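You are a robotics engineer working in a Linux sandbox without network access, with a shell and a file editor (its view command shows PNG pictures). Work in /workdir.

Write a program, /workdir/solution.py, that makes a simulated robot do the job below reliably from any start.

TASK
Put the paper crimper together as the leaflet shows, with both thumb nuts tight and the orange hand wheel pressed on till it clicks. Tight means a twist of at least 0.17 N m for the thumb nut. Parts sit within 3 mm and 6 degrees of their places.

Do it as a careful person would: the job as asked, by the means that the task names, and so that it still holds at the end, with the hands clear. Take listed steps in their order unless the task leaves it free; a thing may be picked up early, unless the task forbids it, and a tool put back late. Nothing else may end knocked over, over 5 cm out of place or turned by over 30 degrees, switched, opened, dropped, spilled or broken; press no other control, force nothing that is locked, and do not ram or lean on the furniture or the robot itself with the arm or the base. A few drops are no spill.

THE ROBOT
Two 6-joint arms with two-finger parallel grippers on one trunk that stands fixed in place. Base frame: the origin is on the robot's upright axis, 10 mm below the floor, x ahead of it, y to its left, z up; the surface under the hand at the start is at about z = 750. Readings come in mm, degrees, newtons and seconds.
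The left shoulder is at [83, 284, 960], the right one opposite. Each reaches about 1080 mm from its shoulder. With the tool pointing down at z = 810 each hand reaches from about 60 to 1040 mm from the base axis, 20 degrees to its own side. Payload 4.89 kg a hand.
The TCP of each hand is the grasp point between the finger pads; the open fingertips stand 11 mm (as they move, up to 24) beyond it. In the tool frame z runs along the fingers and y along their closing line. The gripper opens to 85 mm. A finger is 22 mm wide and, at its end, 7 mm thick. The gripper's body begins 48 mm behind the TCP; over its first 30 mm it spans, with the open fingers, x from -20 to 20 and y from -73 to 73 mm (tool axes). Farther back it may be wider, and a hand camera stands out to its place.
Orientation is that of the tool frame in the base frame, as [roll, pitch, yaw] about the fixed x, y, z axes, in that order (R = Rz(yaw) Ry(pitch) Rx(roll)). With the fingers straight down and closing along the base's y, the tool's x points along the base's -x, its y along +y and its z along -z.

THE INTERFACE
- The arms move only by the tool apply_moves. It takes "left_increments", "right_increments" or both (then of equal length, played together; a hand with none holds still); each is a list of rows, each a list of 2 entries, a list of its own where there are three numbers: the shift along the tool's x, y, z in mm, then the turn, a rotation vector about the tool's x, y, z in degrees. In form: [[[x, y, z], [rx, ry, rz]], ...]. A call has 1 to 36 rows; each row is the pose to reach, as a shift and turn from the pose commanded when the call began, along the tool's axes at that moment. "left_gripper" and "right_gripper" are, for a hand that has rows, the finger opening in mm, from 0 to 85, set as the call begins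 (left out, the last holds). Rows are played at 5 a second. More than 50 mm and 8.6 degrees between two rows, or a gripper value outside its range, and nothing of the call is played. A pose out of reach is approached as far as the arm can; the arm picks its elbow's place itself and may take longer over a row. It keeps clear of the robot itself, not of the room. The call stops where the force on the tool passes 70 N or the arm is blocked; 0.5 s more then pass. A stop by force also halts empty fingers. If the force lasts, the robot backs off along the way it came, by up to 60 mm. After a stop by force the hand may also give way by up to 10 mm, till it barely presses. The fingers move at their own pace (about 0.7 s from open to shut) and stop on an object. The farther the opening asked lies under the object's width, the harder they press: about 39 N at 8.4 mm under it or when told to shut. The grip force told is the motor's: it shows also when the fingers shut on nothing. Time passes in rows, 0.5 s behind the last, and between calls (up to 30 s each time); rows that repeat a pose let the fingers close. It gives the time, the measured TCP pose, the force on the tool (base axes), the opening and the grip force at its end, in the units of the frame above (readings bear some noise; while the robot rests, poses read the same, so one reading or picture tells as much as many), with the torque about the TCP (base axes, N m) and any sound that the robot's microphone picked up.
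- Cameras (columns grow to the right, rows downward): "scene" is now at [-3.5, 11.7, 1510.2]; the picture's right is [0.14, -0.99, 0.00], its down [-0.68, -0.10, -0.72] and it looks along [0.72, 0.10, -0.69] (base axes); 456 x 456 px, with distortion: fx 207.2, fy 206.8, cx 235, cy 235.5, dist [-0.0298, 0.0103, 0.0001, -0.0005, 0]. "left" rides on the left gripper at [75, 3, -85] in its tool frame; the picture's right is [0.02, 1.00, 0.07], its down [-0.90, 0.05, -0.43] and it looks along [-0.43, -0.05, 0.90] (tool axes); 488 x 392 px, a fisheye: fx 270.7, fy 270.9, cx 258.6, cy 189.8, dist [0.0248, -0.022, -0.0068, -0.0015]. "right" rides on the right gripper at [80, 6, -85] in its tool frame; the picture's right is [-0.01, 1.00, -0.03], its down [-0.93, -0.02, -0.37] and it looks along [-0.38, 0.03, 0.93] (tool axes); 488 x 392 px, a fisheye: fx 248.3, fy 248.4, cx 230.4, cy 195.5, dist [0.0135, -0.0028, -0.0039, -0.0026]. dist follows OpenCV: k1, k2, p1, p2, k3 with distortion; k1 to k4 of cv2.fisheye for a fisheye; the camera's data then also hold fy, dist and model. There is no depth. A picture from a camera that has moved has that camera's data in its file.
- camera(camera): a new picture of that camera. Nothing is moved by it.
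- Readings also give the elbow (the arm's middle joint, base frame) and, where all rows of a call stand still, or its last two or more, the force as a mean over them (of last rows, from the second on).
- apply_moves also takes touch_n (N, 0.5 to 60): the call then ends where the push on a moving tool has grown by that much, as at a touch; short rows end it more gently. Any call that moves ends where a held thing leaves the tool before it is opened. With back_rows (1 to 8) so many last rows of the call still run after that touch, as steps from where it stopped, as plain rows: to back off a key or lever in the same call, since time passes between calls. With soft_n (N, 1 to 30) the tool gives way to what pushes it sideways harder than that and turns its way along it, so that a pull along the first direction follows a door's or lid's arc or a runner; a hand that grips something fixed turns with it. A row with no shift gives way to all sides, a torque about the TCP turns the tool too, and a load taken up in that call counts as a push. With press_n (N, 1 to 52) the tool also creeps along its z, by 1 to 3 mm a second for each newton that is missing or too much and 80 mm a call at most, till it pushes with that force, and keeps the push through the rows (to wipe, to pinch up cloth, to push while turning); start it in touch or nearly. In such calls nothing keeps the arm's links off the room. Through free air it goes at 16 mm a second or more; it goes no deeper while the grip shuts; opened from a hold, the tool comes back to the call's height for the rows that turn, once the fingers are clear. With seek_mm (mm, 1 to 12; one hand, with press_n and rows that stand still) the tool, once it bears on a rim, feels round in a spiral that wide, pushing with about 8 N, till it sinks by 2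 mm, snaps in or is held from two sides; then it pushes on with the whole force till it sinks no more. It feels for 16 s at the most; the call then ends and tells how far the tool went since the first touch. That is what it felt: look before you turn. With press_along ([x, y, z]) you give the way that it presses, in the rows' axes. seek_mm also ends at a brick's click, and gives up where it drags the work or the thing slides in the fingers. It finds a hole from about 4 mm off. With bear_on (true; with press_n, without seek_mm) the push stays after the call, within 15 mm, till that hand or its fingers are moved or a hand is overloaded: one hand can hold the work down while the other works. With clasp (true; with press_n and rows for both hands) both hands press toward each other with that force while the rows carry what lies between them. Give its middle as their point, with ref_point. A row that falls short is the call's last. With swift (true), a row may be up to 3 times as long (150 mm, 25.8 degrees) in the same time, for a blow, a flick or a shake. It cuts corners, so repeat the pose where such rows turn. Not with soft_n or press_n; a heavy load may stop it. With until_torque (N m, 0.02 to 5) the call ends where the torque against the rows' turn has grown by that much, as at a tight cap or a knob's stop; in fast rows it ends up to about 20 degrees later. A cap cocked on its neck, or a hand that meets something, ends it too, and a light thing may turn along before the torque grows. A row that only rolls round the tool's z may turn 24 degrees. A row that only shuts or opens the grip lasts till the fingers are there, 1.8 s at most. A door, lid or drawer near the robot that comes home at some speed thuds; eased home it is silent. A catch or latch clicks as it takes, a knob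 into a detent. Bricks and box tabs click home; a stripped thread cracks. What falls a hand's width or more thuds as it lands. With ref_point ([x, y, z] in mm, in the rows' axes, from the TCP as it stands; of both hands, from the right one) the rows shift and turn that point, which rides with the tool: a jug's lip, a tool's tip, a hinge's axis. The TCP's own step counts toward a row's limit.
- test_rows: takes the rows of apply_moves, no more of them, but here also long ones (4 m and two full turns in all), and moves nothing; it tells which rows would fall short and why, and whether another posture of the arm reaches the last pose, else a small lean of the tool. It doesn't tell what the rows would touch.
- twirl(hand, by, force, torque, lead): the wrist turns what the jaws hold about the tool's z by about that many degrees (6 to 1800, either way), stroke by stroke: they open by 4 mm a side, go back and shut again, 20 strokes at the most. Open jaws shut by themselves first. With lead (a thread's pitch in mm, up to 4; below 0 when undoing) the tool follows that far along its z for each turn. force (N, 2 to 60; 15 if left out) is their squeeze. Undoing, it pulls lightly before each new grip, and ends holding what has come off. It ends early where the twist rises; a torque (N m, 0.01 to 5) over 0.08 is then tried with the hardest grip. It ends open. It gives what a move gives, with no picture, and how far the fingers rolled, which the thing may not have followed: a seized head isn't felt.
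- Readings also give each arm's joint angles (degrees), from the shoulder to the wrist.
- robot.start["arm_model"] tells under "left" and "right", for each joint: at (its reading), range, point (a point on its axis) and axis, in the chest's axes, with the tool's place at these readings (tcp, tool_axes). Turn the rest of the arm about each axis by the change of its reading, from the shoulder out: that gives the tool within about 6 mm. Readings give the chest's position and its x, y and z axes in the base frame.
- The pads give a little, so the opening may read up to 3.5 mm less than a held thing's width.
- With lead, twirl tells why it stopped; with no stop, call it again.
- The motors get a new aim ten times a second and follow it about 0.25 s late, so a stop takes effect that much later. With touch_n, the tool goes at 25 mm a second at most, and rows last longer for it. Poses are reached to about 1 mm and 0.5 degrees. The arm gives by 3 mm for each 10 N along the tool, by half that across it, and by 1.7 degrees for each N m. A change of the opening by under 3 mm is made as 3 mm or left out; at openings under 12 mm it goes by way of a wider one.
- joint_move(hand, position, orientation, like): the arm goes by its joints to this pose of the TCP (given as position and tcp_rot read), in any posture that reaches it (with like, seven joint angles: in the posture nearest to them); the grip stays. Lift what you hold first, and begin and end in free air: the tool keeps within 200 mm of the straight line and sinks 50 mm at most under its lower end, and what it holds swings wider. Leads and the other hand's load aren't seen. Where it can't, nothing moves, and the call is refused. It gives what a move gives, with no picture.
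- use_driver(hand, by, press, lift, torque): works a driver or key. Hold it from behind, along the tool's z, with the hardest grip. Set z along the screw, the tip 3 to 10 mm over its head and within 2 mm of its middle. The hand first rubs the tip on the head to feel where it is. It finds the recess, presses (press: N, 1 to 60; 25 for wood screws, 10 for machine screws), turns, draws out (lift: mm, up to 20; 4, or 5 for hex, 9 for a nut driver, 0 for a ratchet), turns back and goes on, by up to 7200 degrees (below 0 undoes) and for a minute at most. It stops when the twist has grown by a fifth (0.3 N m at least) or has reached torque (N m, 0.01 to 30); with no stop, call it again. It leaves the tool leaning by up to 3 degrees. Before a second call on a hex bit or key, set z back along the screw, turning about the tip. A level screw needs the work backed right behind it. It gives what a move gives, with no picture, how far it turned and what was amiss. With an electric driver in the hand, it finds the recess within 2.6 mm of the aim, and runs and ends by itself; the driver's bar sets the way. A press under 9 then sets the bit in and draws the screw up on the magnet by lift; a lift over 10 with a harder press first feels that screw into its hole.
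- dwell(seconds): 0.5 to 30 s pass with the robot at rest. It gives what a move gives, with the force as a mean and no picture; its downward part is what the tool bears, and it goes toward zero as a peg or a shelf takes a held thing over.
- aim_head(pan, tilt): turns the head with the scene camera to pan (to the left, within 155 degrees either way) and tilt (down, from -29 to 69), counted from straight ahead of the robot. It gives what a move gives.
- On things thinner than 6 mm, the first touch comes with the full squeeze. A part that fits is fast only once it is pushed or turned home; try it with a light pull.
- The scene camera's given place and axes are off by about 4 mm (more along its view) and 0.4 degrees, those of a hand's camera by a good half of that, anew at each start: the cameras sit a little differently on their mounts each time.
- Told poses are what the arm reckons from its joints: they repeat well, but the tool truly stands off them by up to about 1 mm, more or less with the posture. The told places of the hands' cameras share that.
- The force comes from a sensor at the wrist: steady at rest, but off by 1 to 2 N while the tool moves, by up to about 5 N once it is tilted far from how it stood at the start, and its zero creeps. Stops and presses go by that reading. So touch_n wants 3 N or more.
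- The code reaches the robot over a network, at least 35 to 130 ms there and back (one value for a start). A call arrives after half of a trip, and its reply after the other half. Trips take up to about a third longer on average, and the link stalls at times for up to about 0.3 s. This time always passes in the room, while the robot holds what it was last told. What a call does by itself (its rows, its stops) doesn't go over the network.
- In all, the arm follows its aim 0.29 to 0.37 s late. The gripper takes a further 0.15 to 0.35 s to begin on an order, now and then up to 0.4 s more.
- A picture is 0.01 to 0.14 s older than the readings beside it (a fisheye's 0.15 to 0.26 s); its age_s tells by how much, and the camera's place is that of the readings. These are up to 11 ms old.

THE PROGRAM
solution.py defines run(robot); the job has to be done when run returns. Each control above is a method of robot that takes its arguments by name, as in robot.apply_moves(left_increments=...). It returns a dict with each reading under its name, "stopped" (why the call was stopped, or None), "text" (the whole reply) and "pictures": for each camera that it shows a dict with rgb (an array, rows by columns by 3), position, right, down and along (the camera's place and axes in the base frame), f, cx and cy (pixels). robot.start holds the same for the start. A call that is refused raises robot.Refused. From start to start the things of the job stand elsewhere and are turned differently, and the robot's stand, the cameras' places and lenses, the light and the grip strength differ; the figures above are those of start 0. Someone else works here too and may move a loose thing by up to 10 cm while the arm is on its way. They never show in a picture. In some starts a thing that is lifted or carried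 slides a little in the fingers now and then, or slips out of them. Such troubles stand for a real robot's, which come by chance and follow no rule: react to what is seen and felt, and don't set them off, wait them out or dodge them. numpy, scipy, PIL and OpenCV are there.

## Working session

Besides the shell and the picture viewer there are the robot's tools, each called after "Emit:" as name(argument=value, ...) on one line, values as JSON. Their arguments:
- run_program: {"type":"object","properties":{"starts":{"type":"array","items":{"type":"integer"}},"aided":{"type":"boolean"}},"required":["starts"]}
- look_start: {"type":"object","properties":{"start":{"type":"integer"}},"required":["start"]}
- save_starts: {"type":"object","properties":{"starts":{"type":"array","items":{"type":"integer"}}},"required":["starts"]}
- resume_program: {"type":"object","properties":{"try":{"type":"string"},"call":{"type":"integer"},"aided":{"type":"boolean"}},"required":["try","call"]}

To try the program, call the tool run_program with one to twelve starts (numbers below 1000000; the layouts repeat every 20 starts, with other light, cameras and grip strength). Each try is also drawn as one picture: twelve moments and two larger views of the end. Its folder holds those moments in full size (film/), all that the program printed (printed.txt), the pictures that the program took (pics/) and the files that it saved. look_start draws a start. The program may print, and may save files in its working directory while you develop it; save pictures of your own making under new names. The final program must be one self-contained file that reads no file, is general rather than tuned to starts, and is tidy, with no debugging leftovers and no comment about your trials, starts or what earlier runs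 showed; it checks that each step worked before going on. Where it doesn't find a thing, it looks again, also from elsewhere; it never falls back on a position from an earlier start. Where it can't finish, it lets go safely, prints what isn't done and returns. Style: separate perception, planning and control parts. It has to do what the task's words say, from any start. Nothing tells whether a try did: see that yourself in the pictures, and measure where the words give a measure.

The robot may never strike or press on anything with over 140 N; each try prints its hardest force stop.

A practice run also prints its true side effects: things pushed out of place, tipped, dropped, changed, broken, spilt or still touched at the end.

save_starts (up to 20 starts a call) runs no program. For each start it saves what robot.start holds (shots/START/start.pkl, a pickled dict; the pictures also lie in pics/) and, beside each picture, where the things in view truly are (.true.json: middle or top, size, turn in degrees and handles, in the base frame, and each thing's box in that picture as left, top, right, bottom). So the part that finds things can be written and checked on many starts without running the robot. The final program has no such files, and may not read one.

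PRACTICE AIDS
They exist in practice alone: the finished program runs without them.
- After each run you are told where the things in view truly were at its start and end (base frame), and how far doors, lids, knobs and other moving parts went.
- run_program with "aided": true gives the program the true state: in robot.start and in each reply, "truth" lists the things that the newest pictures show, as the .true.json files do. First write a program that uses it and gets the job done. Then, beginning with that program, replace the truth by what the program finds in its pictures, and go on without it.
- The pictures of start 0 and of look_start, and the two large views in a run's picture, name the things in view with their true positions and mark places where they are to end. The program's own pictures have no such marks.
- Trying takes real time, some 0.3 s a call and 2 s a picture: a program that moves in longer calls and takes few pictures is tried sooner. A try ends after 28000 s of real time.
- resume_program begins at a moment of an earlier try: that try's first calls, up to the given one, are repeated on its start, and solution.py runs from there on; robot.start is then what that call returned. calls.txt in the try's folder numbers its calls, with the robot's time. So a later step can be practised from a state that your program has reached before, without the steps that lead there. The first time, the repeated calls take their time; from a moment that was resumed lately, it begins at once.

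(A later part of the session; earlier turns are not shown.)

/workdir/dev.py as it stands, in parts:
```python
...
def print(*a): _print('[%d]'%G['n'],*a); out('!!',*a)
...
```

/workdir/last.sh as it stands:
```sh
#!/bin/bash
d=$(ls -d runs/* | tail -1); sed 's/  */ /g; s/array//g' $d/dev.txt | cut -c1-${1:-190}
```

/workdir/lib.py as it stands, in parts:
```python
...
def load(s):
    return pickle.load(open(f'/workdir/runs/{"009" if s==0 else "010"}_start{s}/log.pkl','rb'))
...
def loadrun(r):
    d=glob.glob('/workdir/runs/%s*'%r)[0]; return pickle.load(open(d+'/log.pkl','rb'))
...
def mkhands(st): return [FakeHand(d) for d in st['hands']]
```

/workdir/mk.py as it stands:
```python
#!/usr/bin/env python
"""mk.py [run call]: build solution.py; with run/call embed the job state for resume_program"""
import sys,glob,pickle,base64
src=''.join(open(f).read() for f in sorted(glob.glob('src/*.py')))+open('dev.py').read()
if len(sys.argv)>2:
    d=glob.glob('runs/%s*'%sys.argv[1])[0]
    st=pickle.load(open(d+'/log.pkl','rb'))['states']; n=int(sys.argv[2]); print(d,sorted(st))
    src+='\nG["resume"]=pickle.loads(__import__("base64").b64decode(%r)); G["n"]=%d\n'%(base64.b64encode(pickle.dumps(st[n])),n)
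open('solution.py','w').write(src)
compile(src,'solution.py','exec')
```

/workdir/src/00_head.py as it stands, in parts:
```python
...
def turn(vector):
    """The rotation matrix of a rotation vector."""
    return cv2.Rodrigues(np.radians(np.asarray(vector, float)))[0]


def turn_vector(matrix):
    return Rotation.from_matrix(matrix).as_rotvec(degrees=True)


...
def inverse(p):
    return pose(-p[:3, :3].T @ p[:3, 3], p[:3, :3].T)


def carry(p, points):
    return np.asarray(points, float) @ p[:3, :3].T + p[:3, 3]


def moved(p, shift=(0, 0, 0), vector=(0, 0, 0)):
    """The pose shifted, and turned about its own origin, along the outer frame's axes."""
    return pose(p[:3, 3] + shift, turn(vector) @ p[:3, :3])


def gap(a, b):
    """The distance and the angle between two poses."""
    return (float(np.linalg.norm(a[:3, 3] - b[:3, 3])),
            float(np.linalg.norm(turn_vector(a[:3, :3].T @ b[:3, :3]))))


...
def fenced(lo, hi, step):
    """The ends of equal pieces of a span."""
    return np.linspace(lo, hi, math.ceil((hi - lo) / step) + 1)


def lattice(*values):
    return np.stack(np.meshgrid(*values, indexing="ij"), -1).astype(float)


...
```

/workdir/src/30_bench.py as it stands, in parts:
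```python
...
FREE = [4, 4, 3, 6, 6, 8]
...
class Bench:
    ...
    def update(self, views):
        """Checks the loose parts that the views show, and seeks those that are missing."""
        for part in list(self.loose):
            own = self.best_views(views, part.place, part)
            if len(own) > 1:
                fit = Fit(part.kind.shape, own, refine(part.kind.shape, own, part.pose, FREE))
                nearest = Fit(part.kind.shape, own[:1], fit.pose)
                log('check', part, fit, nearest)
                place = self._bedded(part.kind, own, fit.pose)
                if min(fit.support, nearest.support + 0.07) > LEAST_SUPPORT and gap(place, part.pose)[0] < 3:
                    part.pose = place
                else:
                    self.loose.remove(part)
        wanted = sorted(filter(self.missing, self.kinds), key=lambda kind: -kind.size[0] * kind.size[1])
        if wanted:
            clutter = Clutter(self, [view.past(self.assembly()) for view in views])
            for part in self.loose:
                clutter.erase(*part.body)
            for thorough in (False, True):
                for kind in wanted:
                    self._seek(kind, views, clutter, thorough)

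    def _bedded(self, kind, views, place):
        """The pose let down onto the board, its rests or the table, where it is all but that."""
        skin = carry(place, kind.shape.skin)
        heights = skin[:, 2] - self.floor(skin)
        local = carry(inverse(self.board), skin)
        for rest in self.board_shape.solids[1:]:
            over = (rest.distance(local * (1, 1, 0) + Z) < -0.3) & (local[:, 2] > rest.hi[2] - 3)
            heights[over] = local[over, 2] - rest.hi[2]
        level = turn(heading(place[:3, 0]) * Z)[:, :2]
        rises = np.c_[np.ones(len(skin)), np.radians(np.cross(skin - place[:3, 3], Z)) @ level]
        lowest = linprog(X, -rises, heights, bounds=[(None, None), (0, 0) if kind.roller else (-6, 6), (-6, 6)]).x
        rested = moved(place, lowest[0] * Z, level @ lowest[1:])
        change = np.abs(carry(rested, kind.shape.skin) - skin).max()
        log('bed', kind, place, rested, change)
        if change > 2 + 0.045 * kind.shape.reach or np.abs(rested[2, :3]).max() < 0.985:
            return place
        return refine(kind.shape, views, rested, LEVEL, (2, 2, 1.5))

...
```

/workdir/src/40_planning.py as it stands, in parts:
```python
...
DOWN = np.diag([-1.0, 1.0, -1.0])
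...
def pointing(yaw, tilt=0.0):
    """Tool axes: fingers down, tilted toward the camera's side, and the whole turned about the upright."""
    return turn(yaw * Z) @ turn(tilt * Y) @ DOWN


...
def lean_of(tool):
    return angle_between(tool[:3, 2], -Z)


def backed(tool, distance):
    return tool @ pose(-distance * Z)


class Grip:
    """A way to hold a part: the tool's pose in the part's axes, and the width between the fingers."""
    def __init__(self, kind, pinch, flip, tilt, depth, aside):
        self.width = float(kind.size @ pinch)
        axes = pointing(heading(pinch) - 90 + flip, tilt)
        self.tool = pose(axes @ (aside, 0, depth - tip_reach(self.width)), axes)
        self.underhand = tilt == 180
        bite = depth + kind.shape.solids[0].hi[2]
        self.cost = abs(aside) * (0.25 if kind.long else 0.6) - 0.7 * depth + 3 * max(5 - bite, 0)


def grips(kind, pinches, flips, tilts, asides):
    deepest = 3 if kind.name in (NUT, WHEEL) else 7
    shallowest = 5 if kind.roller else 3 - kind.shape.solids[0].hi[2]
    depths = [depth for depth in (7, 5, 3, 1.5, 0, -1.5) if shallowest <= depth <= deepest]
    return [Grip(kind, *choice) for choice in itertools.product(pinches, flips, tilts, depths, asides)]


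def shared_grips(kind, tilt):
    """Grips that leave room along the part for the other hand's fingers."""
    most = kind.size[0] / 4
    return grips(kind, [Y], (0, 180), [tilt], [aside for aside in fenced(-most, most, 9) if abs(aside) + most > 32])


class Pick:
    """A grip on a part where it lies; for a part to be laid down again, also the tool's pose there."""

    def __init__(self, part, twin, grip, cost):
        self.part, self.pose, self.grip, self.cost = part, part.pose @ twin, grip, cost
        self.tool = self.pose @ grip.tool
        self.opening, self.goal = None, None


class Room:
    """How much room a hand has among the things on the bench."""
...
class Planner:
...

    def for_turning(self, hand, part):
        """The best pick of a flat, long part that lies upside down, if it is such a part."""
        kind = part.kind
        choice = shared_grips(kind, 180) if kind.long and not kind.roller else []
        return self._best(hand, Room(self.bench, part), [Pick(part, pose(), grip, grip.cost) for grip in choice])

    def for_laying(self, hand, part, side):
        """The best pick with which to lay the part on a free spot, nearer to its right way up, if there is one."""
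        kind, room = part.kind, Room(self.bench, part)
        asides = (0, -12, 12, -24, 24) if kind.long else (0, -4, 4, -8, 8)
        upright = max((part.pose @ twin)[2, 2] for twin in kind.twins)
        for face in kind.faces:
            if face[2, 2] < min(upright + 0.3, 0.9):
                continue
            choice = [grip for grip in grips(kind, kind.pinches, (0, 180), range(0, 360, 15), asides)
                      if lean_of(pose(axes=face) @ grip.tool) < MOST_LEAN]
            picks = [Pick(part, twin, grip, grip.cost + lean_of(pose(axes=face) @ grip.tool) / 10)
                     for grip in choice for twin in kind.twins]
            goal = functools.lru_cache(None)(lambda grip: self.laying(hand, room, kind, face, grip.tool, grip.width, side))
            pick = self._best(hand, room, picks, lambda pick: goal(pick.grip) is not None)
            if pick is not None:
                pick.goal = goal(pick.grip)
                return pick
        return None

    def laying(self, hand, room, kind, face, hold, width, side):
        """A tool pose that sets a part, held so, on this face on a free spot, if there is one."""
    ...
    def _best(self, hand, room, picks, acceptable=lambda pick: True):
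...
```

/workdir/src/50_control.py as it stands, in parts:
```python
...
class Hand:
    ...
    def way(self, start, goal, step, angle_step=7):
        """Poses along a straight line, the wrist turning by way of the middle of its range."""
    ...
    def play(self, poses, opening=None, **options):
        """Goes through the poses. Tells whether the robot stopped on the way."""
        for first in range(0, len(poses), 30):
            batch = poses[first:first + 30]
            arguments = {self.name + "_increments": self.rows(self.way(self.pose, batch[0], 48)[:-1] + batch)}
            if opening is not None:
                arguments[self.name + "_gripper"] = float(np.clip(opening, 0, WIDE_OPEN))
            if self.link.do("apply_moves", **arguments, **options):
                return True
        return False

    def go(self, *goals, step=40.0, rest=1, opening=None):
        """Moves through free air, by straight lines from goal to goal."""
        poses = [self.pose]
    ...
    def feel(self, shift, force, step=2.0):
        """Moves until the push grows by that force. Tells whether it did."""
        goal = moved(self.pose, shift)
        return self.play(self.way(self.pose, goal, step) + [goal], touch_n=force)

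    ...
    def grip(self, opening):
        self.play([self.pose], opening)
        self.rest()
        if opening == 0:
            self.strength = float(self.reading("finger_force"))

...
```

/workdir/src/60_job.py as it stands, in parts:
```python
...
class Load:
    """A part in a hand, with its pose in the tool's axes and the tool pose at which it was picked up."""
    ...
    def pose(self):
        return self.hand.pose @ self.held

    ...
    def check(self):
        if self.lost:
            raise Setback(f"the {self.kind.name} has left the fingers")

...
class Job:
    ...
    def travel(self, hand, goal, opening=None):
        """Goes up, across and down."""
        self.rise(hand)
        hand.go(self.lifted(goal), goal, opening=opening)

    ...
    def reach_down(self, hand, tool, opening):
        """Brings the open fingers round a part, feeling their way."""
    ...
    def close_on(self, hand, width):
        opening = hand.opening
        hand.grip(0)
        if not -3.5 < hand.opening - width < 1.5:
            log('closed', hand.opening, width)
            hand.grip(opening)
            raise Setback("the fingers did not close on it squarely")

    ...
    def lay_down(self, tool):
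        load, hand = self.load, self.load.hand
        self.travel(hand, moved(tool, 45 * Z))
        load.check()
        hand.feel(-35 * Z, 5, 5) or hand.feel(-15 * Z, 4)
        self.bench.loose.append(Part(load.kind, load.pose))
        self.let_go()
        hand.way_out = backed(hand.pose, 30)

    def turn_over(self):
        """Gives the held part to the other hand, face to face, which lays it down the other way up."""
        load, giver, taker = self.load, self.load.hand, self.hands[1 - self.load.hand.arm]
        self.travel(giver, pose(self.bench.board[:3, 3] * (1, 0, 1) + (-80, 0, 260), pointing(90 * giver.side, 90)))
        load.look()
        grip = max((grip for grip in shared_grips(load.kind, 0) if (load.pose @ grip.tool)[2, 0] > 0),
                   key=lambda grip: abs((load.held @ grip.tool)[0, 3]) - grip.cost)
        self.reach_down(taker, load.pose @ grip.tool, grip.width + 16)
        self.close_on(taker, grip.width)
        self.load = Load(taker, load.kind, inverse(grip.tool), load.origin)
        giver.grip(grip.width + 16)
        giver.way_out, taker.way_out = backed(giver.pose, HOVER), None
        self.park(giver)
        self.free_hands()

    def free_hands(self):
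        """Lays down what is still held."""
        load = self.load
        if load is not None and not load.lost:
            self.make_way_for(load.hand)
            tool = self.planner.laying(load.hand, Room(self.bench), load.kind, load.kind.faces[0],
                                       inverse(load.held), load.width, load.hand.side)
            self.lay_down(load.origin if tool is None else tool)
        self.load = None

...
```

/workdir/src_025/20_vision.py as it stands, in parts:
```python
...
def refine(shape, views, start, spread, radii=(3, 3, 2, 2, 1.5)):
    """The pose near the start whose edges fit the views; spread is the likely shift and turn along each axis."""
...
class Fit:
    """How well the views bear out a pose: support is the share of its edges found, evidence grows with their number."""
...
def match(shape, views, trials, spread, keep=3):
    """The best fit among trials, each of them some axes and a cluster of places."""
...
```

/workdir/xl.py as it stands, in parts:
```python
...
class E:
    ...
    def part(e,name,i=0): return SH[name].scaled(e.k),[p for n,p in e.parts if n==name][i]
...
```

```bash
cd /workdir && python - <<'EOF'
p='src/60_job.py'; s=open(p).read()
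s=s.replace("pointing(90 * giver.side, 90)","pointing(20 + 90 * giver.side, 90)")
s=s.replace('''            tool = self.planner.laying(load.hand, Room(self.bench), load.kind, load.kind.faces[0],
                                       inverse(load.held), load.width, load.hand.side)
            self.lay_down(load.origin if tool is None else tool)
''','''            tools = (self.planner.laying(load.hand, Room(self.bench), load.kind, face, inverse(load.held),
                                         load.width, load.hand.side) for face in load.kind.faces)
            self.lay_down(next((tool for tool in tools if tool is not None), load.origin))
''')
open(p,'w').write(s)
p='src/50_control.py'; s=open(p).read()
s=s.replace('''                return True
        return False
''','''                return True
            if max(gap(self.pose, batch[-1])) > 20:
                break
        return False
''')
open(p,'w').write(s)
p='src/30_bench.py'; s=open(p).read()
s=s.replace('''                fit = Fit(part.kind.shape, own, refine(part.kind.shape, own, part.pose, FREE))
''','''                fit = self._refit(part, own)
''')
s=s.replace('''    def _bedded(self''','''    def _refit(self, part, views):
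        """The part's fit where it is taken to be or, if that is a poor one, close by."""
        shape = part.kind.shape
        fit = Fit(shape, views, refine(shape, views, part.pose, FREE))
        if fit.support > 0.72:
            return fit
        places = part.place + lattice(fenced(-8, 8, 1), fenced(-8, 8, 1), [0]).reshape(-1, 3)
        close_by = match(shape, views, [(turn(yaw * Z) @ part.pose[:3, :3], places) for yaw in (-3, 0, 3)], FREE, 1)
        return close_by if close_by.support > fit.support + 0.05 else fit

    def _bedded(self''')
open(p,'w').write(s)
EOF
python mk.py 031_start14 430
```

```text
runs/031_start14 [50, 79, 89, 95, 126, 156, 169, 210, 242, 272, 285, 326, 360, 393, 409, 411, 430]
```

Emit:
resume_program(try="031_start14", call=430, aided=true)

```text
start 14: the program ran to its end; ended at 1355 s after 294 calls; force stops 0; side effects: none; picture: runs/040_start14/film.png
truly, at the start (base frame, mm): brass bearing middle [350.0, 54.0, 754.0], turned -29.0 degrees; brass bearing middle [365.0, -81.0, 754.0], turned 20.0 degrees; white bearing middle [471.0, 320.0, 759.0], turned -30.0 degrees; white bearing middle [389.0, 13.0, 759.0], turned 10.0 degrees; black bearing middle [621.0, 170.0, 755.0], turned -151.0 degrees; black bearing middle [467.0, -83.0, 755.0], turned 95.0 degrees; long roller middle [522.0, 258.0, 759.0], turned 7.0 degrees; short roller middle [609.0, 269.0, 763.0], turned -180.0 degrees; crimper bridge middle [603.0, -193.0, 757.0], turned 36.0 degrees; feed plate middle [515.0, -136.0, 760.0], turned -93.0 degrees; hand wheel middle [457.0, -195.0, 757.0], turned -49.0 degrees; thumb nut middle [439.0, 87.0, 754.0], turned -36.0 degrees; thumb nut middle [358.0, -140.0, 754.0], turned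 -96.0 degrees; leaflet middle [810.0, 28.0, 869.0], turned -98.0 degrees; crimper frame middle [525.0, 47.0, 796.0], turned -90.0 degrees; blue project board middle [500.0, 47.0, 750.0], turned -90.0 degrees
truly, at the end (base frame, mm): brass bearing middle [539.0, 106.0, 779.0], turned 90.0 degrees; brass bearing middle [539.0, -11.0, 779.0], turned -90.0 degrees; white bearing middle [538.0, 106.0, 798.0], turned -90.0 degrees; white bearing middle [539.0, -11.0, 798.0], turned -90.0 degrees; black bearing middle [538.0, 106.0, 817.0], turned -90.0 degrees; black bearing middle [539.0, -10.0, 817.0], turned 90.0 degrees; long roller middle [539.0, 41.0, 786.0], turned 0.0 degrees; short roller middle [539.0, 49.0, 809.0], turned -180.0 degrees; crimper bridge middle [379.0, 19.0, 752.0], turned -144.0 degrees; feed plate middle [450.0, 37.0, 756.0], turned -100.0 degrees; hand wheel middle [457.0, -195.0, 757.0], turned -49.0 degrees; thumb nut middle [438.0, 90.0, 754.0], turned -35.0 degrees; thumb nut middle [358.0, -140.0, 754.0], turned -96.0 degrees; crimper frame middle [525.0, 48.0, 796.0], turned -90.0 degrees; blue project board middle [500.0, 47.0, 750.0], turned -90.0 degrees
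[446] bridge: it has slid in the fingers
[462] bridge: it is not where it was
[478] bridge: the left hand fell short by 108 mm and 97 degrees
[504] bridge: the right hand was stopped: stopped in row 8 (right hand): the held thing left the tool; the commanded pose is now the measured one
[506] bridge: the bridge has left the fingers
[541] bridge: the left hand fell short by 53 mm and 25 degrees
[569] bridge: the left hand fell short by 55 mm and 26 degrees
[595] bridge: the right hand was stopped: stopped in row 7 (right hand): the held thing left the tool; the commanded pose is now the measured one
[597] bridge: the bridge has left the fingers
[632] bridge: the left hand fell short by 104 mm and 97 degrees
[659] bridge: the left hand fell short by 108 mm and 97 degrees
[683] bridge: the right hand was stopped: stopped in row 6 (right hand): the held thing left the tool; the commanded pose is now the measured one
[685] bridge: the bridge has left the fingers
[719] bridge: the left hand fell short by 105 mm and 98 degrees
[721] bridge: the right hand was stopped: stopped in row 7 (right hand): the held thing left the tool; the commanded pose is now the measured one
[721] Not finished: the bridge could not be fitted. Still to be fitted: bridge, thumb nut, thumb nut, hand wheel.
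```

```bash
cd /workdir && ./last.sh | sed 's/  */ /g' | grep -v "press \[\|stands\|lies\|ATTEMPT\|twirl" | cut -c1-170 | head -60
```

```text
[441] TAKE bridge right [628.5 45. 750.8] lean 0 hold [-0. -0. 17.5] open 64 w 50.0/50.1 err [-0.2 0.2 0.5] 
[442] held bridge [-0.4 0.4 -0.1] [-0. -0.2 -0. ] sup 0.74 w 50.0
[446] held bridge [2.3 0. 0. ] [-0. 0.2 0.4] sup 0.27 w 50.0
[446] !! bridge: it has slid in the fingers
[458] frame [-0.2 -0.1] -0.0 sup 0.68
[462] check bridge [379.5 -38.4 754.9] sup 0.71 0.71 [-0.2 4.1 0. ] [-0.4 9.8 -0.1]
[462] bed bridge [ 0. 0. -2.4] [ 0.3 -6. 0. ] 5.4
[462] seek bridge [379.4 -34.1 751. ] 0 sup 0.87 tilt 180
[462] !! bridge: it is not where it was
[473] TAKE bridge right [379.4 -33.9 750.8] lean 0 hold [ 0. 0. 19.] open 64 w 50.0/50.1 err [ 0.7 -0.3 0.2] 
[474] held bridge [-0.2 0.5 -0. ] [-0. -0. 0.1] sup 0.76 w 50.0
[477] held bridge [-0.1 0. 0. ] [-0. 0.3 -0. ] sup 0.73 w 50.0
[478] apply_moves 832.5 ['left hand out of reach, approached as far as the arm can: row 25 (row 25: joint 6 at its end (1 is at the shoulder); short by 7.0 mm and 8.0 deg
[478] !! bridge: the left hand fell short by 108 mm and 97 degrees
[490] frame [0.2 0. ] -0.1 sup 0.71
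[501] TAKE bridge right [379.2 -38.4 750.8] lean 0 hold [ 0. 0. 19.] open 64 w 50.0/50.1 err [ 0.1 0.7 -0.4] 
[502] held bridge [-0.3 0.3 -0.1] [-0. -0.1 -0.1] sup 0.77 w 50.0
[504] apply_moves 885.0 ['heard: thud', 'stopped in row 8 (right hand): the held thing left the tool; the commanded pose is now the measured one']
[504] !! bridge: the right hand was stopped: stopped in row 8 (right hand): the held thing left the tool; the commanded pose is now the measured one
[506] !! bridge: the bridge has left the fingers
[511] frame [0.2 0.1] 0.1 sup 0.70
[515] frame [-0.2 -0.2] -0.0 sup 0.70
[515] at seat 0.26 [ 1.3 0.7 24.3]
[525] seek bridge [383. 6.7 751.1] 0 sup 0.81 tilt 180
[536] TAKE bridge right [383.1 7. 750.8] lean 0 hold [ 0. 0. 19.] open 64 w 50.0/50.1 err [ 0.2 0.2 -0.3] 
[537] held bridge [-0.4 0.4 -0.1] [-0. -0.2 0.1] sup 0.78 w 50.0
[540] held bridge [-0.2 0.2 -0. ] [-0. 0.2 0. ] sup 0.71 w 50.0
[541] apply_moves 957.4 ["left hand out of reach, approached as far as the arm can: row 18 (row 18: the arm would meet the robot's body; short by 11.0 mm and 5.0 degrees)
[541] !! bridge: the left hand fell short by 53 mm and 25 degrees
[553] frame [-0.2 0.1] 0.0 sup 0.70
[564] TAKE bridge right [379. -37.8 750.8] lean 0 hold [-8.7 0. 19. ] open 64 w 50.0/50.1 err [ 0.6 0.1 -0.6] 
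[565] held bridge [-0.3 0.4 -0. ] [ 0. -0.1 -0.1] sup 0.81 w 50.0
[568] held bridge [-0.1 -0. -0. ] [-0. 0.2 -0.1] sup 0.78 w 50.0
[569] apply_moves 1021.3 ["left hand out of reach, approached as far as the arm can: row 18 (row 18: the arm would meet the robot's body; short by 12.0 mm and 6.0 degrees
[569] !! bridge: the left hand fell short by 55 mm and 26 degrees
[581] frame [0.3 0. ] -0.1 sup 0.69
[592] TAKE bridge right [378.9 -38.8 750.8] lean 0 hold [ 8.7 0. 19. ] open 64 w 50.0/50.1 err [-0. 0.1 0.1] 
[593] held bridge [-0.4 0.3 -0.1] [-0. -0.1 0.1] sup 0.89 w 50.0
[595] apply_moves 1073.6 ['stopped in row 7 (right hand): the held thing left the tool; the commanded pose is now the measured one']
[595] !! bridge: the right hand was stopped: stopped in row 7 (right hand): the held thing left the tool; the commanded pose is now the measured one
[597] !! bridge: the bridge has left the fingers
[602] frame [-0.1 -0.2] 0.0 sup 0.68
[606] frame [-0. 0.2] 0.1 sup 0.69
[606] at seat 0.28 [ 0.9 1.7 21.3]
[616] seek bridge [376.9 -4.3 751.1] 0 sup 0.80 tilt 180
[627] TAKE bridge right [376.6 -4. 750.8] lean 0 hold [ 0. 0. 19.] open 64 w 50.0/50.1 err [-0. -0.3 -0. ] 
[628] held bridge [-0.3 0.6 -0.1] [-0. -0.3 0.1] sup 0.77 w 50.0
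[631] held bridge [-0.4 -0.1 -0. ] [-0. 0.2 0. ] sup 0.72 w 50.0
[632] apply_moves 1148.5 ['left hand out of reach, approached as far as the arm can: row 25 (row 25: joint 6 at its end (1 is at the shoulder); short by 6.0 mm and 8.0 de
[632] !! bridge: the left hand fell short by 104 mm and 97 degrees
[644] frame [-0. -0.2] 0.0 sup 0.70
[654] TAKE bridge right [379.7 -38.1 750.8] lean 0 hold [-8.7 0. 19. ] open 64 w 50.0/50.1 err [ 0. -0.1 -0.1] 
[655] held bridge [-0.1 0.4 -0. ] [-0. 0. -0.] sup 0.79 w 50.0
[658] held bridge [-0.3 0. 0. ] [-0. 0.1 -0.1] sup 0.77 w 50.0
[659] apply_moves 1209.5 ['left hand out of reach, approached as far as the arm can: row 25 (row 25: joint 6 at its end (1 is at the shoulder); short by 6.0 mm and 7.0 de
[659] !! bridge: the left hand fell short by 108 mm and 97 degrees
[671] frame [ 0.1 -0. ] -0.1 sup 0.69
[675] check bridge [379.1 -38. 751.6] sup 0.84 0.80 [-0.3 2.9 -1.2] [ 0.1 0.2 -0.1]
[681] TAKE bridge right [378.9 -35.2 750.8] lean 0 hold [ 8.7 0. 19. ] open 64 w 50.0/50.1 err [-0.5 -0. -0.6] 
[682] held bridge [-0.3 0.3 -0.1] [ 0. -0.2 -0.1] sup 0.81 w 50.0
```

```bash
cd /workdir && cat > ik.py <<'EOF'
from lib import *
S0=pickle.load(open('/workdir/shots/0/start.pkl','rb'))
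class Arm:
    def __init__(s,name):
        m=S0['arm_model'][name]; s.m=m; s.q=np.array(m['at'],float); s.q0=s.q.copy(); s.c=np.array(S0['chest position'])
        s.T0=pose(s.c+m['tcp'],DOWN)
    def fk(s,q):
        T=np.eye(4); P=[];A=[]
        for p,a,d in zip(s.m['point'],s.m['axis'],q-s.q0):
            p=s.c+p; a=np.array(a); P.append(carry(T,p)); A.append(T[:3,:3]@a); R=turn(a*d); T=T@pose(p-R@p,R)
        return T@s.T0,np.array(P),np.array(A)
    def to(s,G):
        for _ in range(30):
            T,P,A=s.fk(s.q); J=np.r_[np.cross(A,T[:3,3]-P).T*np.pi/180,A.T*5]
            e=np.r_[G[:3,3]-T[:3,3],5*turn_vector(G[:3,:3]@T[:3,:3].T)]
            s.q=s.q+np.clip(np.linalg.solve(J.T@J+.01*np.eye(7),J.T@e),-10,10)
        s.P=P; return np.abs(e).max()
EOF
cat > t52.py <<'EOF'
from ik import *
np.set_printoptions(precision=0)
st=loadrun('031_start14')['states'][430]
for bx in (460,630):
  for h in mkhands(st):
    a=Arm(h.name); park=pose((bx-60,320*h.side,1040),DOWN); a.to(park)
    M=pose((bx-60,0,750+280),pointing(-20-90*h.side,-90+25*h.side))
    w=h.way(park,backed(M,90),40)+h.way(backed(M,90),M,40); Q=[]; low=[]
    for p in w: e=a.to(p); Q.append(a.q.copy()); low.append(a.P[4:,2].min())
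    Q=np.array(Q); print(bx,h.name,len(w),Q.min(0),Q.max(0),'step',np.abs(np.diff(Q,axis=0)).max(0),'low',min(low)-750,a.P[4:].ravel())
EOF
python t52.py
```

```text
460 left 22 [  -6.  -21.    0.  113.   78.   27. -130.] [ 11.   4.   0. 121. 105.  87. -12.] step [ 3.  2.  0.  3. 10.  3.  8.] low 340.0540549933944 [ 406.  348. 1165.  382.  224. 1165.  444.  121. 1090.]
460 right 23 [ -25.  -34.    0.  124.   86.  -43. -150.] [ 16.  26.   0. 163. 149.  84. -11.] step [ 6. 14.  0.  9. 64.  7. 53.] low 181.91030145038872 [ 299. -345. 1006.  265. -223. 1006.  356. -121.  970.]
630 left 22 [  -4.    4.    0.   86.   73.   28. -130.] [  8.  23.   0. 101. 103.  87. -10.] step [2. 1. 0. 3. 7. 3. 8.] low 340.05405499339463 [ 572.  344. 1174.  555.  218. 1174.  614.  121. 1090.]
630 right 23 [-14.  -2.   0.  97. 108.   9. -46.] [ 10.  56.   0. 136. 303.  84.  50.] step [ 3. 12.  0. 10. 35.  6. 30.] low 79.64381660024787 [ 584. -319.  854.  562. -194.  854.  526. -121.  970.]
```

```bash
cd /workdir && sed -i 's/M=pose((bx-60,0,750+280),pointing(-20-90\*h.side,-90+25\*h.side))/M=pose((bx-60,0,750+240),pointing(-90*h.side,-75))/' t52.py && python t52.py && python - <<'EOF'
p='src/40_planning.py'; s=open(p).read()
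a=s.index('def shared_grips'); b=s.index('class Pick:'); s=s[:a]+s[b:]
a=s.index('    def for_turning'); b=s.index('    def for_laying')
s=s[:a]+'''    def for_turning(self, hand, part):
        """For a flat, long part that lies upside down, the best pick that leaves room for the other hand's fingers."""
        kind, most = part.kind, part.kind.size[0] / 4
        asides = [aside for aside in fenced(-most, most, 9) if abs(aside) + most > 32 and not kind.roller]
        picks = [Pick(part, pose(), grip, grip.cost) for grip in grips(kind, [Y], (0, 180), [180], asides)]
        return self._best(hand, Room(self.bench, part), picks)

    def meeting(self, giver, kind, held):
        """The giving hand's pose for a handover, and the other hand's pose in the part's axes."""
        tool = pose(self.bench.board[:3, 3] * (1, 0, 1) + (-90, 0, 240), pointing(-90 * giver.side, -75))
        end = pose(-math.copysign(kind.size[0] / 4, inverse(held)[0, 3]) * X)
        holds = [end @ Grip(kind, Y, flip, -30, 3, 0).tool for flip in (0, 180)]
        return tool, min(holds, key=lambda hold: lean_of(tool @ held @ hold))

'''+s[b:]
s=s.replace("- 0.7 * depth + 3 * max(5 - bite, 0)","- 0.7 * depth + 2 * max(5 - bite, 0) + max(8 - bite, 0)")
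open(p,'w').write(s)
p='src/60_job.py'; s=open(p).read()
a=s.index('        self.travel(giver, pose('); b=s.index('        giver.way_out, taker')
s=s[:a]+'''        meeting, hold = self.planner.meeting(giver, load.kind, load.held)
        self.travel(giver, meeting)
        load.check()
        self.reach_down(taker, load.pose @ hold, load.width + 16)
        self.close_on(taker, load.kind.size[1])
        self.load = Load(taker, load.kind, inverse(hold), load.origin)
        giver.grip(load.width + 16)
'''+s[b:]
s=s.replace('''            tools = (self.planner.laying(load.hand, Room(self.bench), load.kind, face, inverse(load.held),
                                         load.width, load.hand.side) for face in load.kind.faces)
''','''            tools = (self.planner.laying(load.hand, Room(self.bench), load.kind, face, moved(inverse(load.held), 7 * face[2]),
                                         load.width, load.hand.side) for face in load.kind.faces)
''').replace("hand.feel(-35 * Z, 5, 5) or hand.feel(-15 * Z, 4)","hand.feel(-35 * Z, 5, 5) or hand.feel(-24 * Z, 4)")
open(p,'w').write(s)
EOF
python mk.py 031_start14 430
```

```text
460 left 20 [ -11.  -22.    0.  123.   99.   15. -112.] [  8.  17.   0. 143. 186.  86. -12.] step [ 5.  9.  0.  2. 27.  5. 18.] low 254.2599128092976 [ 332.  372. 1004.  313.  247. 1004.  400.  137. 1027.]
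460 right 20 [ -11.  -22.    0.  123.   99.   15. -112.] [  8.  17.   0. 143. 186.  86. -12.] step [ 5.  9.  0.  2. 27.  5. 18.] low 254.460725482548 [ 332. -372. 1004.  313. -247. 1004.  400. -137. 1027.]
630 left 20 [  -7.    3.    0.  102.  105.   15. -105.] [  6.  28.   0. 118. 165.  86. -10.] step [ 3.  4.  0.  2. 16.  4. 12.] low 267.40163335437444 [ 490.  370. 1017.  477.  243. 1017.  570.  137. 1027.]
630 right 20 [  -7.    3.    0.  102.  105.   15. -105.] [  6.  28.   0. 118. 164.  86. -10.] step [ 3.  4.  0.  2. 16.  4. 12.] low 267.5617119108249 [ 489. -370. 1018.  477. -243. 1018.  570. -137. 1027.]
runs/031_start14 [50, 79, 89, 95, 126, 156, 169, 210, 242, 272, 285, 326, 360, 393, 409, 411, 430]
```

Emit:
resume_program(try="031_start14", call=430, aided=true)

```text
start 14: the program ran to its end; ended at 1649 s after 323 calls; force stops 0; side effects: none; picture: runs/041_start14/film.png
truly, at the start (base frame, mm): brass bearing middle [350.0, 54.0, 754.0], turned -29.0 degrees; brass bearing middle [365.0, -81.0, 754.0], turned 20.0 degrees; white bearing middle [471.0, 320.0, 759.0], turned -30.0 degrees; white bearing middle [389.0, 13.0, 759.0], turned 10.0 degrees; black bearing middle [621.0, 170.0, 755.0], turned -151.0 degrees; black bearing middle [467.0, -83.0, 755.0], turned 95.0 degrees; long roller middle [522.0, 258.0, 759.0], turned 7.0 degrees; short roller middle [609.0, 269.0, 763.0], turned -180.0 degrees; crimper bridge middle [603.0, -193.0, 757.0], turned 36.0 degrees; feed plate middle [515.0, -136.0, 760.0], turned -93.0 degrees; hand wheel middle [457.0, -195.0, 757.0], turned -49.0 degrees; thumb nut middle [439.0, 87.0, 754.0], turned -36.0 degrees; thumb nut middle [358.0, -140.0, 754.0], turned -96.0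 degrees; leaflet middle [810.0, 28.0, 869.0], turned -98.0 degrees; crimper frame middle [525.0, 47.0, 796.0], turned -90.0 degrees; blue project board middle [500.0, 47.0, 750.0], turned -90.0 degrees
truly, at the end (base frame, mm): brass bearing middle [539.0, 109.0, 779.0], turned 93.0 degrees; white bearing middle [539.0, 109.0, 798.0], turned -87.0 degrees; white bearing middle [545.0, -7.0, 798.0], turned -87.0 degrees; black bearing middle [545.0, -7.0, 817.0], turned 93.0 degrees; long roller middle [542.0, 43.0, 786.0], turned -177.0 degrees; crimper bridge middle [542.0, 52.0, 829.0], turned 93.0 degrees; feed plate middle [496.0, 48.0, 797.0], turned -87.0 degrees; hand wheel middle [546.0, -30.0, 786.0], turned 3.0 degrees; thumb nut middle [556.0, 109.0, 840.0], turned 95.0 degrees; thumb nut middle [527.0, -8.0, 840.0], turned -172.0 degrees; crimper frame middle [528.0, 50.0, 796.0], turned -87.0 degrees; blue project board middle [500.0, 47.0, 750.0], turned -90.0 degrees
[468] bridge: it is not where it was
[642] hand wheel: it has slid in the fingers
[676] hand wheel: it has slid in the fingers
[680] hand wheel: the hand wheel has left the fingers
```

```bash
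cd /workdir && ./last.sh | sed 's/  */ /g' | grep -v "press \[\|stands\|lies\|ATTEMPT\|twirl\| frame \[" | cut -c1-170 | head -50
```

```text
[441] TAKE bridge right [628.5 45. 750.8] lean 0 hold [-0. -0. 17.5] open 64 w 50.0/50.1 err [-0.1 0.5 0.5] 
[442] held bridge [-0.2 0.2 -0.1] [-0. -0.2 0.1] sup 0.75 w 50.0
[455] unreachable [368.5 247.7 773. ] [368.2 368.6 982.6] row 5, 6, 7 (row 5: joint 6 at its end (1 is at the shoulder);
[462] unreachable [369. 273. 769.6] [ 369.4 273.5 1011.6] row 5, 6, 7 (row 5: joint 6 at its end (1 is at the shoulder);
[468] check bridge [379. 273. 756.1] sup 0.73 0.79 [-0.8 0.9 -2.2] [ 0.2 8.5 -0.1]
[468] bed bridge [ 0. 0. -1.8] [-0.2 -6. 0. ] 4.7
[468] seek bridge [378.4 274.3 750.3] 0 sup 0.81 tilt 1
[468] !! bridge: it is not where it was
[479] TAKE bridge left [378.5 273.9 750.8] lean 0 hold [ 0. 0. 17.5] open 64 w 50.0/50.1 err [-0.6 0.1 -0.2] 
[480] held bridge [-0.8 0.7 -0.1] [-0. -0.3 -0.2] sup 0.67 w 50.0
[483] held bridge [ 0.4 0.2 -0. ] [-0. 0.1 0.1] sup 0.72 w 50.0
[485] held bridge [ 0.4 -0.1 -0. ] [0. 0.1 0.1] sup 0.72 w 50.0
[490] insert bridge (0, 0) short -0.3 [ 0.1 -0.6 3. ]
[497] seated feed plate sup 0.69 [ 0.8 0.1 -0.4] [ 0.8 0. -0.3] -0.4
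[497] seated bridge sup 0.69 [-0.6 0.1 0.4] [-0.5 0.2 0.6] 0.7
[508] TAKE thumb nut left [439.4 87.3 753.7] lean 0 hold [ 0. 0. 20.8] open 38 w 24.0/23.8 err [-0.5 -0.1 -0.1] 
[509] held thumb nut [-0.9 0.9 -0. ] [ 0. -0.1 0. ] sup 0.88 w 24.0
[512] held thumb nut [0.1 0.2 0. ] [-0. 0. 0.] sup 0.79 w 24.0
[516] held thumb nut [ 0.2 -0.2 0. ] [-0. 0.1 0. ] sup 0.79 w 24.0
[521] insert thumb nut (0, 0) short 6.2 [-0.1 -0.6 3.1]
[547] twist 38.80 [0.15, 0.12, 0.2, 0.26, 0.26, 0.28, 0.34] 37 38 [-1.6 -0.5 11.2]
[555] seated feed plate sup 0.69 [ 0.9 0. -0.5] [ 1.3 0.4 -0.2] -0.3
[555] seated thumb nut sup 0.82 [ 0.1 0. -0.1] [-1. -0.2 -0. ] -0.1
[567] TAKE thumb nut right [ 358.3 -139.5 753.7] lean 0 hold [ 0. 0. 20.8] open 38 w 24.0/23.8 err [ 0.3 -0.9 -0.2] 
[568] held thumb nut [-0.5 0.4 -0. ] [ 0. 0.1 -0. ] sup 0.83 w 24.0
[571] held thumb nut [-0.1 0.1 0. ] [ 0. -0. -0.] sup 0.85 w 24.0
[575] held thumb nut [0.4 0.1 0. ] [ 0. 0. -0.] sup 0.85 w 24.0
[580] insert thumb nut (0, 0) short 5.8 [-0.6 -0.5 2.3]
[607] twist 39.00 [0.12, 0.12, 0.2, 0.18, 0.22, 0.28, 0.3, 0.32] 37 38 [-2.6 -2.3 11. ]
[615] seated thumb nut sup 0.81 [-0.1 -0.1 0.5] [1.7 0.8 0. ] 0.7
[626] TAKE hand wheel right [ 457.3 -194.6 756.6] lean 25 hold [ 0. 0. 19.1] open 54 w 40.5/40.5 err [ 0.5 0.2 -0.6] 
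[627] held hand wheel [-0.7 0.2 -0. ] [-0. -0.1 0. ] sup 0.86 w 40.5
[630] held hand wheel [0.1 0. 0. ] [ 0. 0.2 -0. ] sup 0.73 w 40.5
[638] held hand wheel [-0.3 0.1 0. ] [ 0. 0.2 -0. ] sup 0.75 w 40.5
[642] held hand wheel [ 0.2 0.1 -0. ] [-0. 0.1 0. ] sup 0.63 w 40.0
[642] !! hand wheel: it has slid in the fingers
[645] unreachable [ 362.2 -198.4 781.3] [ 273.7 -249.8 1000.6] row 5, 6 (row 5: the arm would meet the robot's body; short b
[658] unreachable [ 361.8 -195.7 774. ] [ 262.7 -221.5 993.3] row 3, 4 (row 3: the arm would meet the robot's body; short b
[668] TAKE hand wheel right [ 379.4 -193.7 756.6] lean 25 hold [ 0. 0. 19.1] open 54 w 40.0/40.5 err [ 0.1 -0.3 -0. ] 
[669] held hand wheel [-0.9 0.3 -0. ] [ 0. -0.1 -0. ] sup 0.87 w 40.0
[672] held hand wheel [-0.3 0.1 0. ] [ 0. 0.2 -0. ] sup 0.75 w 40.0
[675] apply_moves 1490.7 ['stopped in row 15 (right hand): the held thing left the tool; the commanded pose is now the measured one']
[676] held hand wheel [0.8 0. 0. ] [ 0. 0. -0.] sup 0.37 w 12.4
[676] !! hand wheel: it has slid in the fingers
[680] !! hand wheel: the hand wheel has left the fingers
[689] at seat 0.37 [ 0.1 1.2 -1.7]
[699] seek hand wheel [554.6 -50.1 757.1] 0 sup 0.79 tilt 2
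[710] TAKE hand wheel right [554.5 -49.9 756.6] lean 25 hold [ 0. 0. 19.1] open 54 w 40.0/40.5 err [ 0.1 0. -0.5] 
[711] held hand wheel [-0.7 0.3 -0. ] [ 0. -0. -0.] sup 0.89 w 40.0
[714] held hand wheel [0.7 0.1 0. ] [ 0. 0.2 -0. ] sup 0.80 w 39.6
```

```bash
cd /workdir && python mk.py
```

```text
(no output)
```

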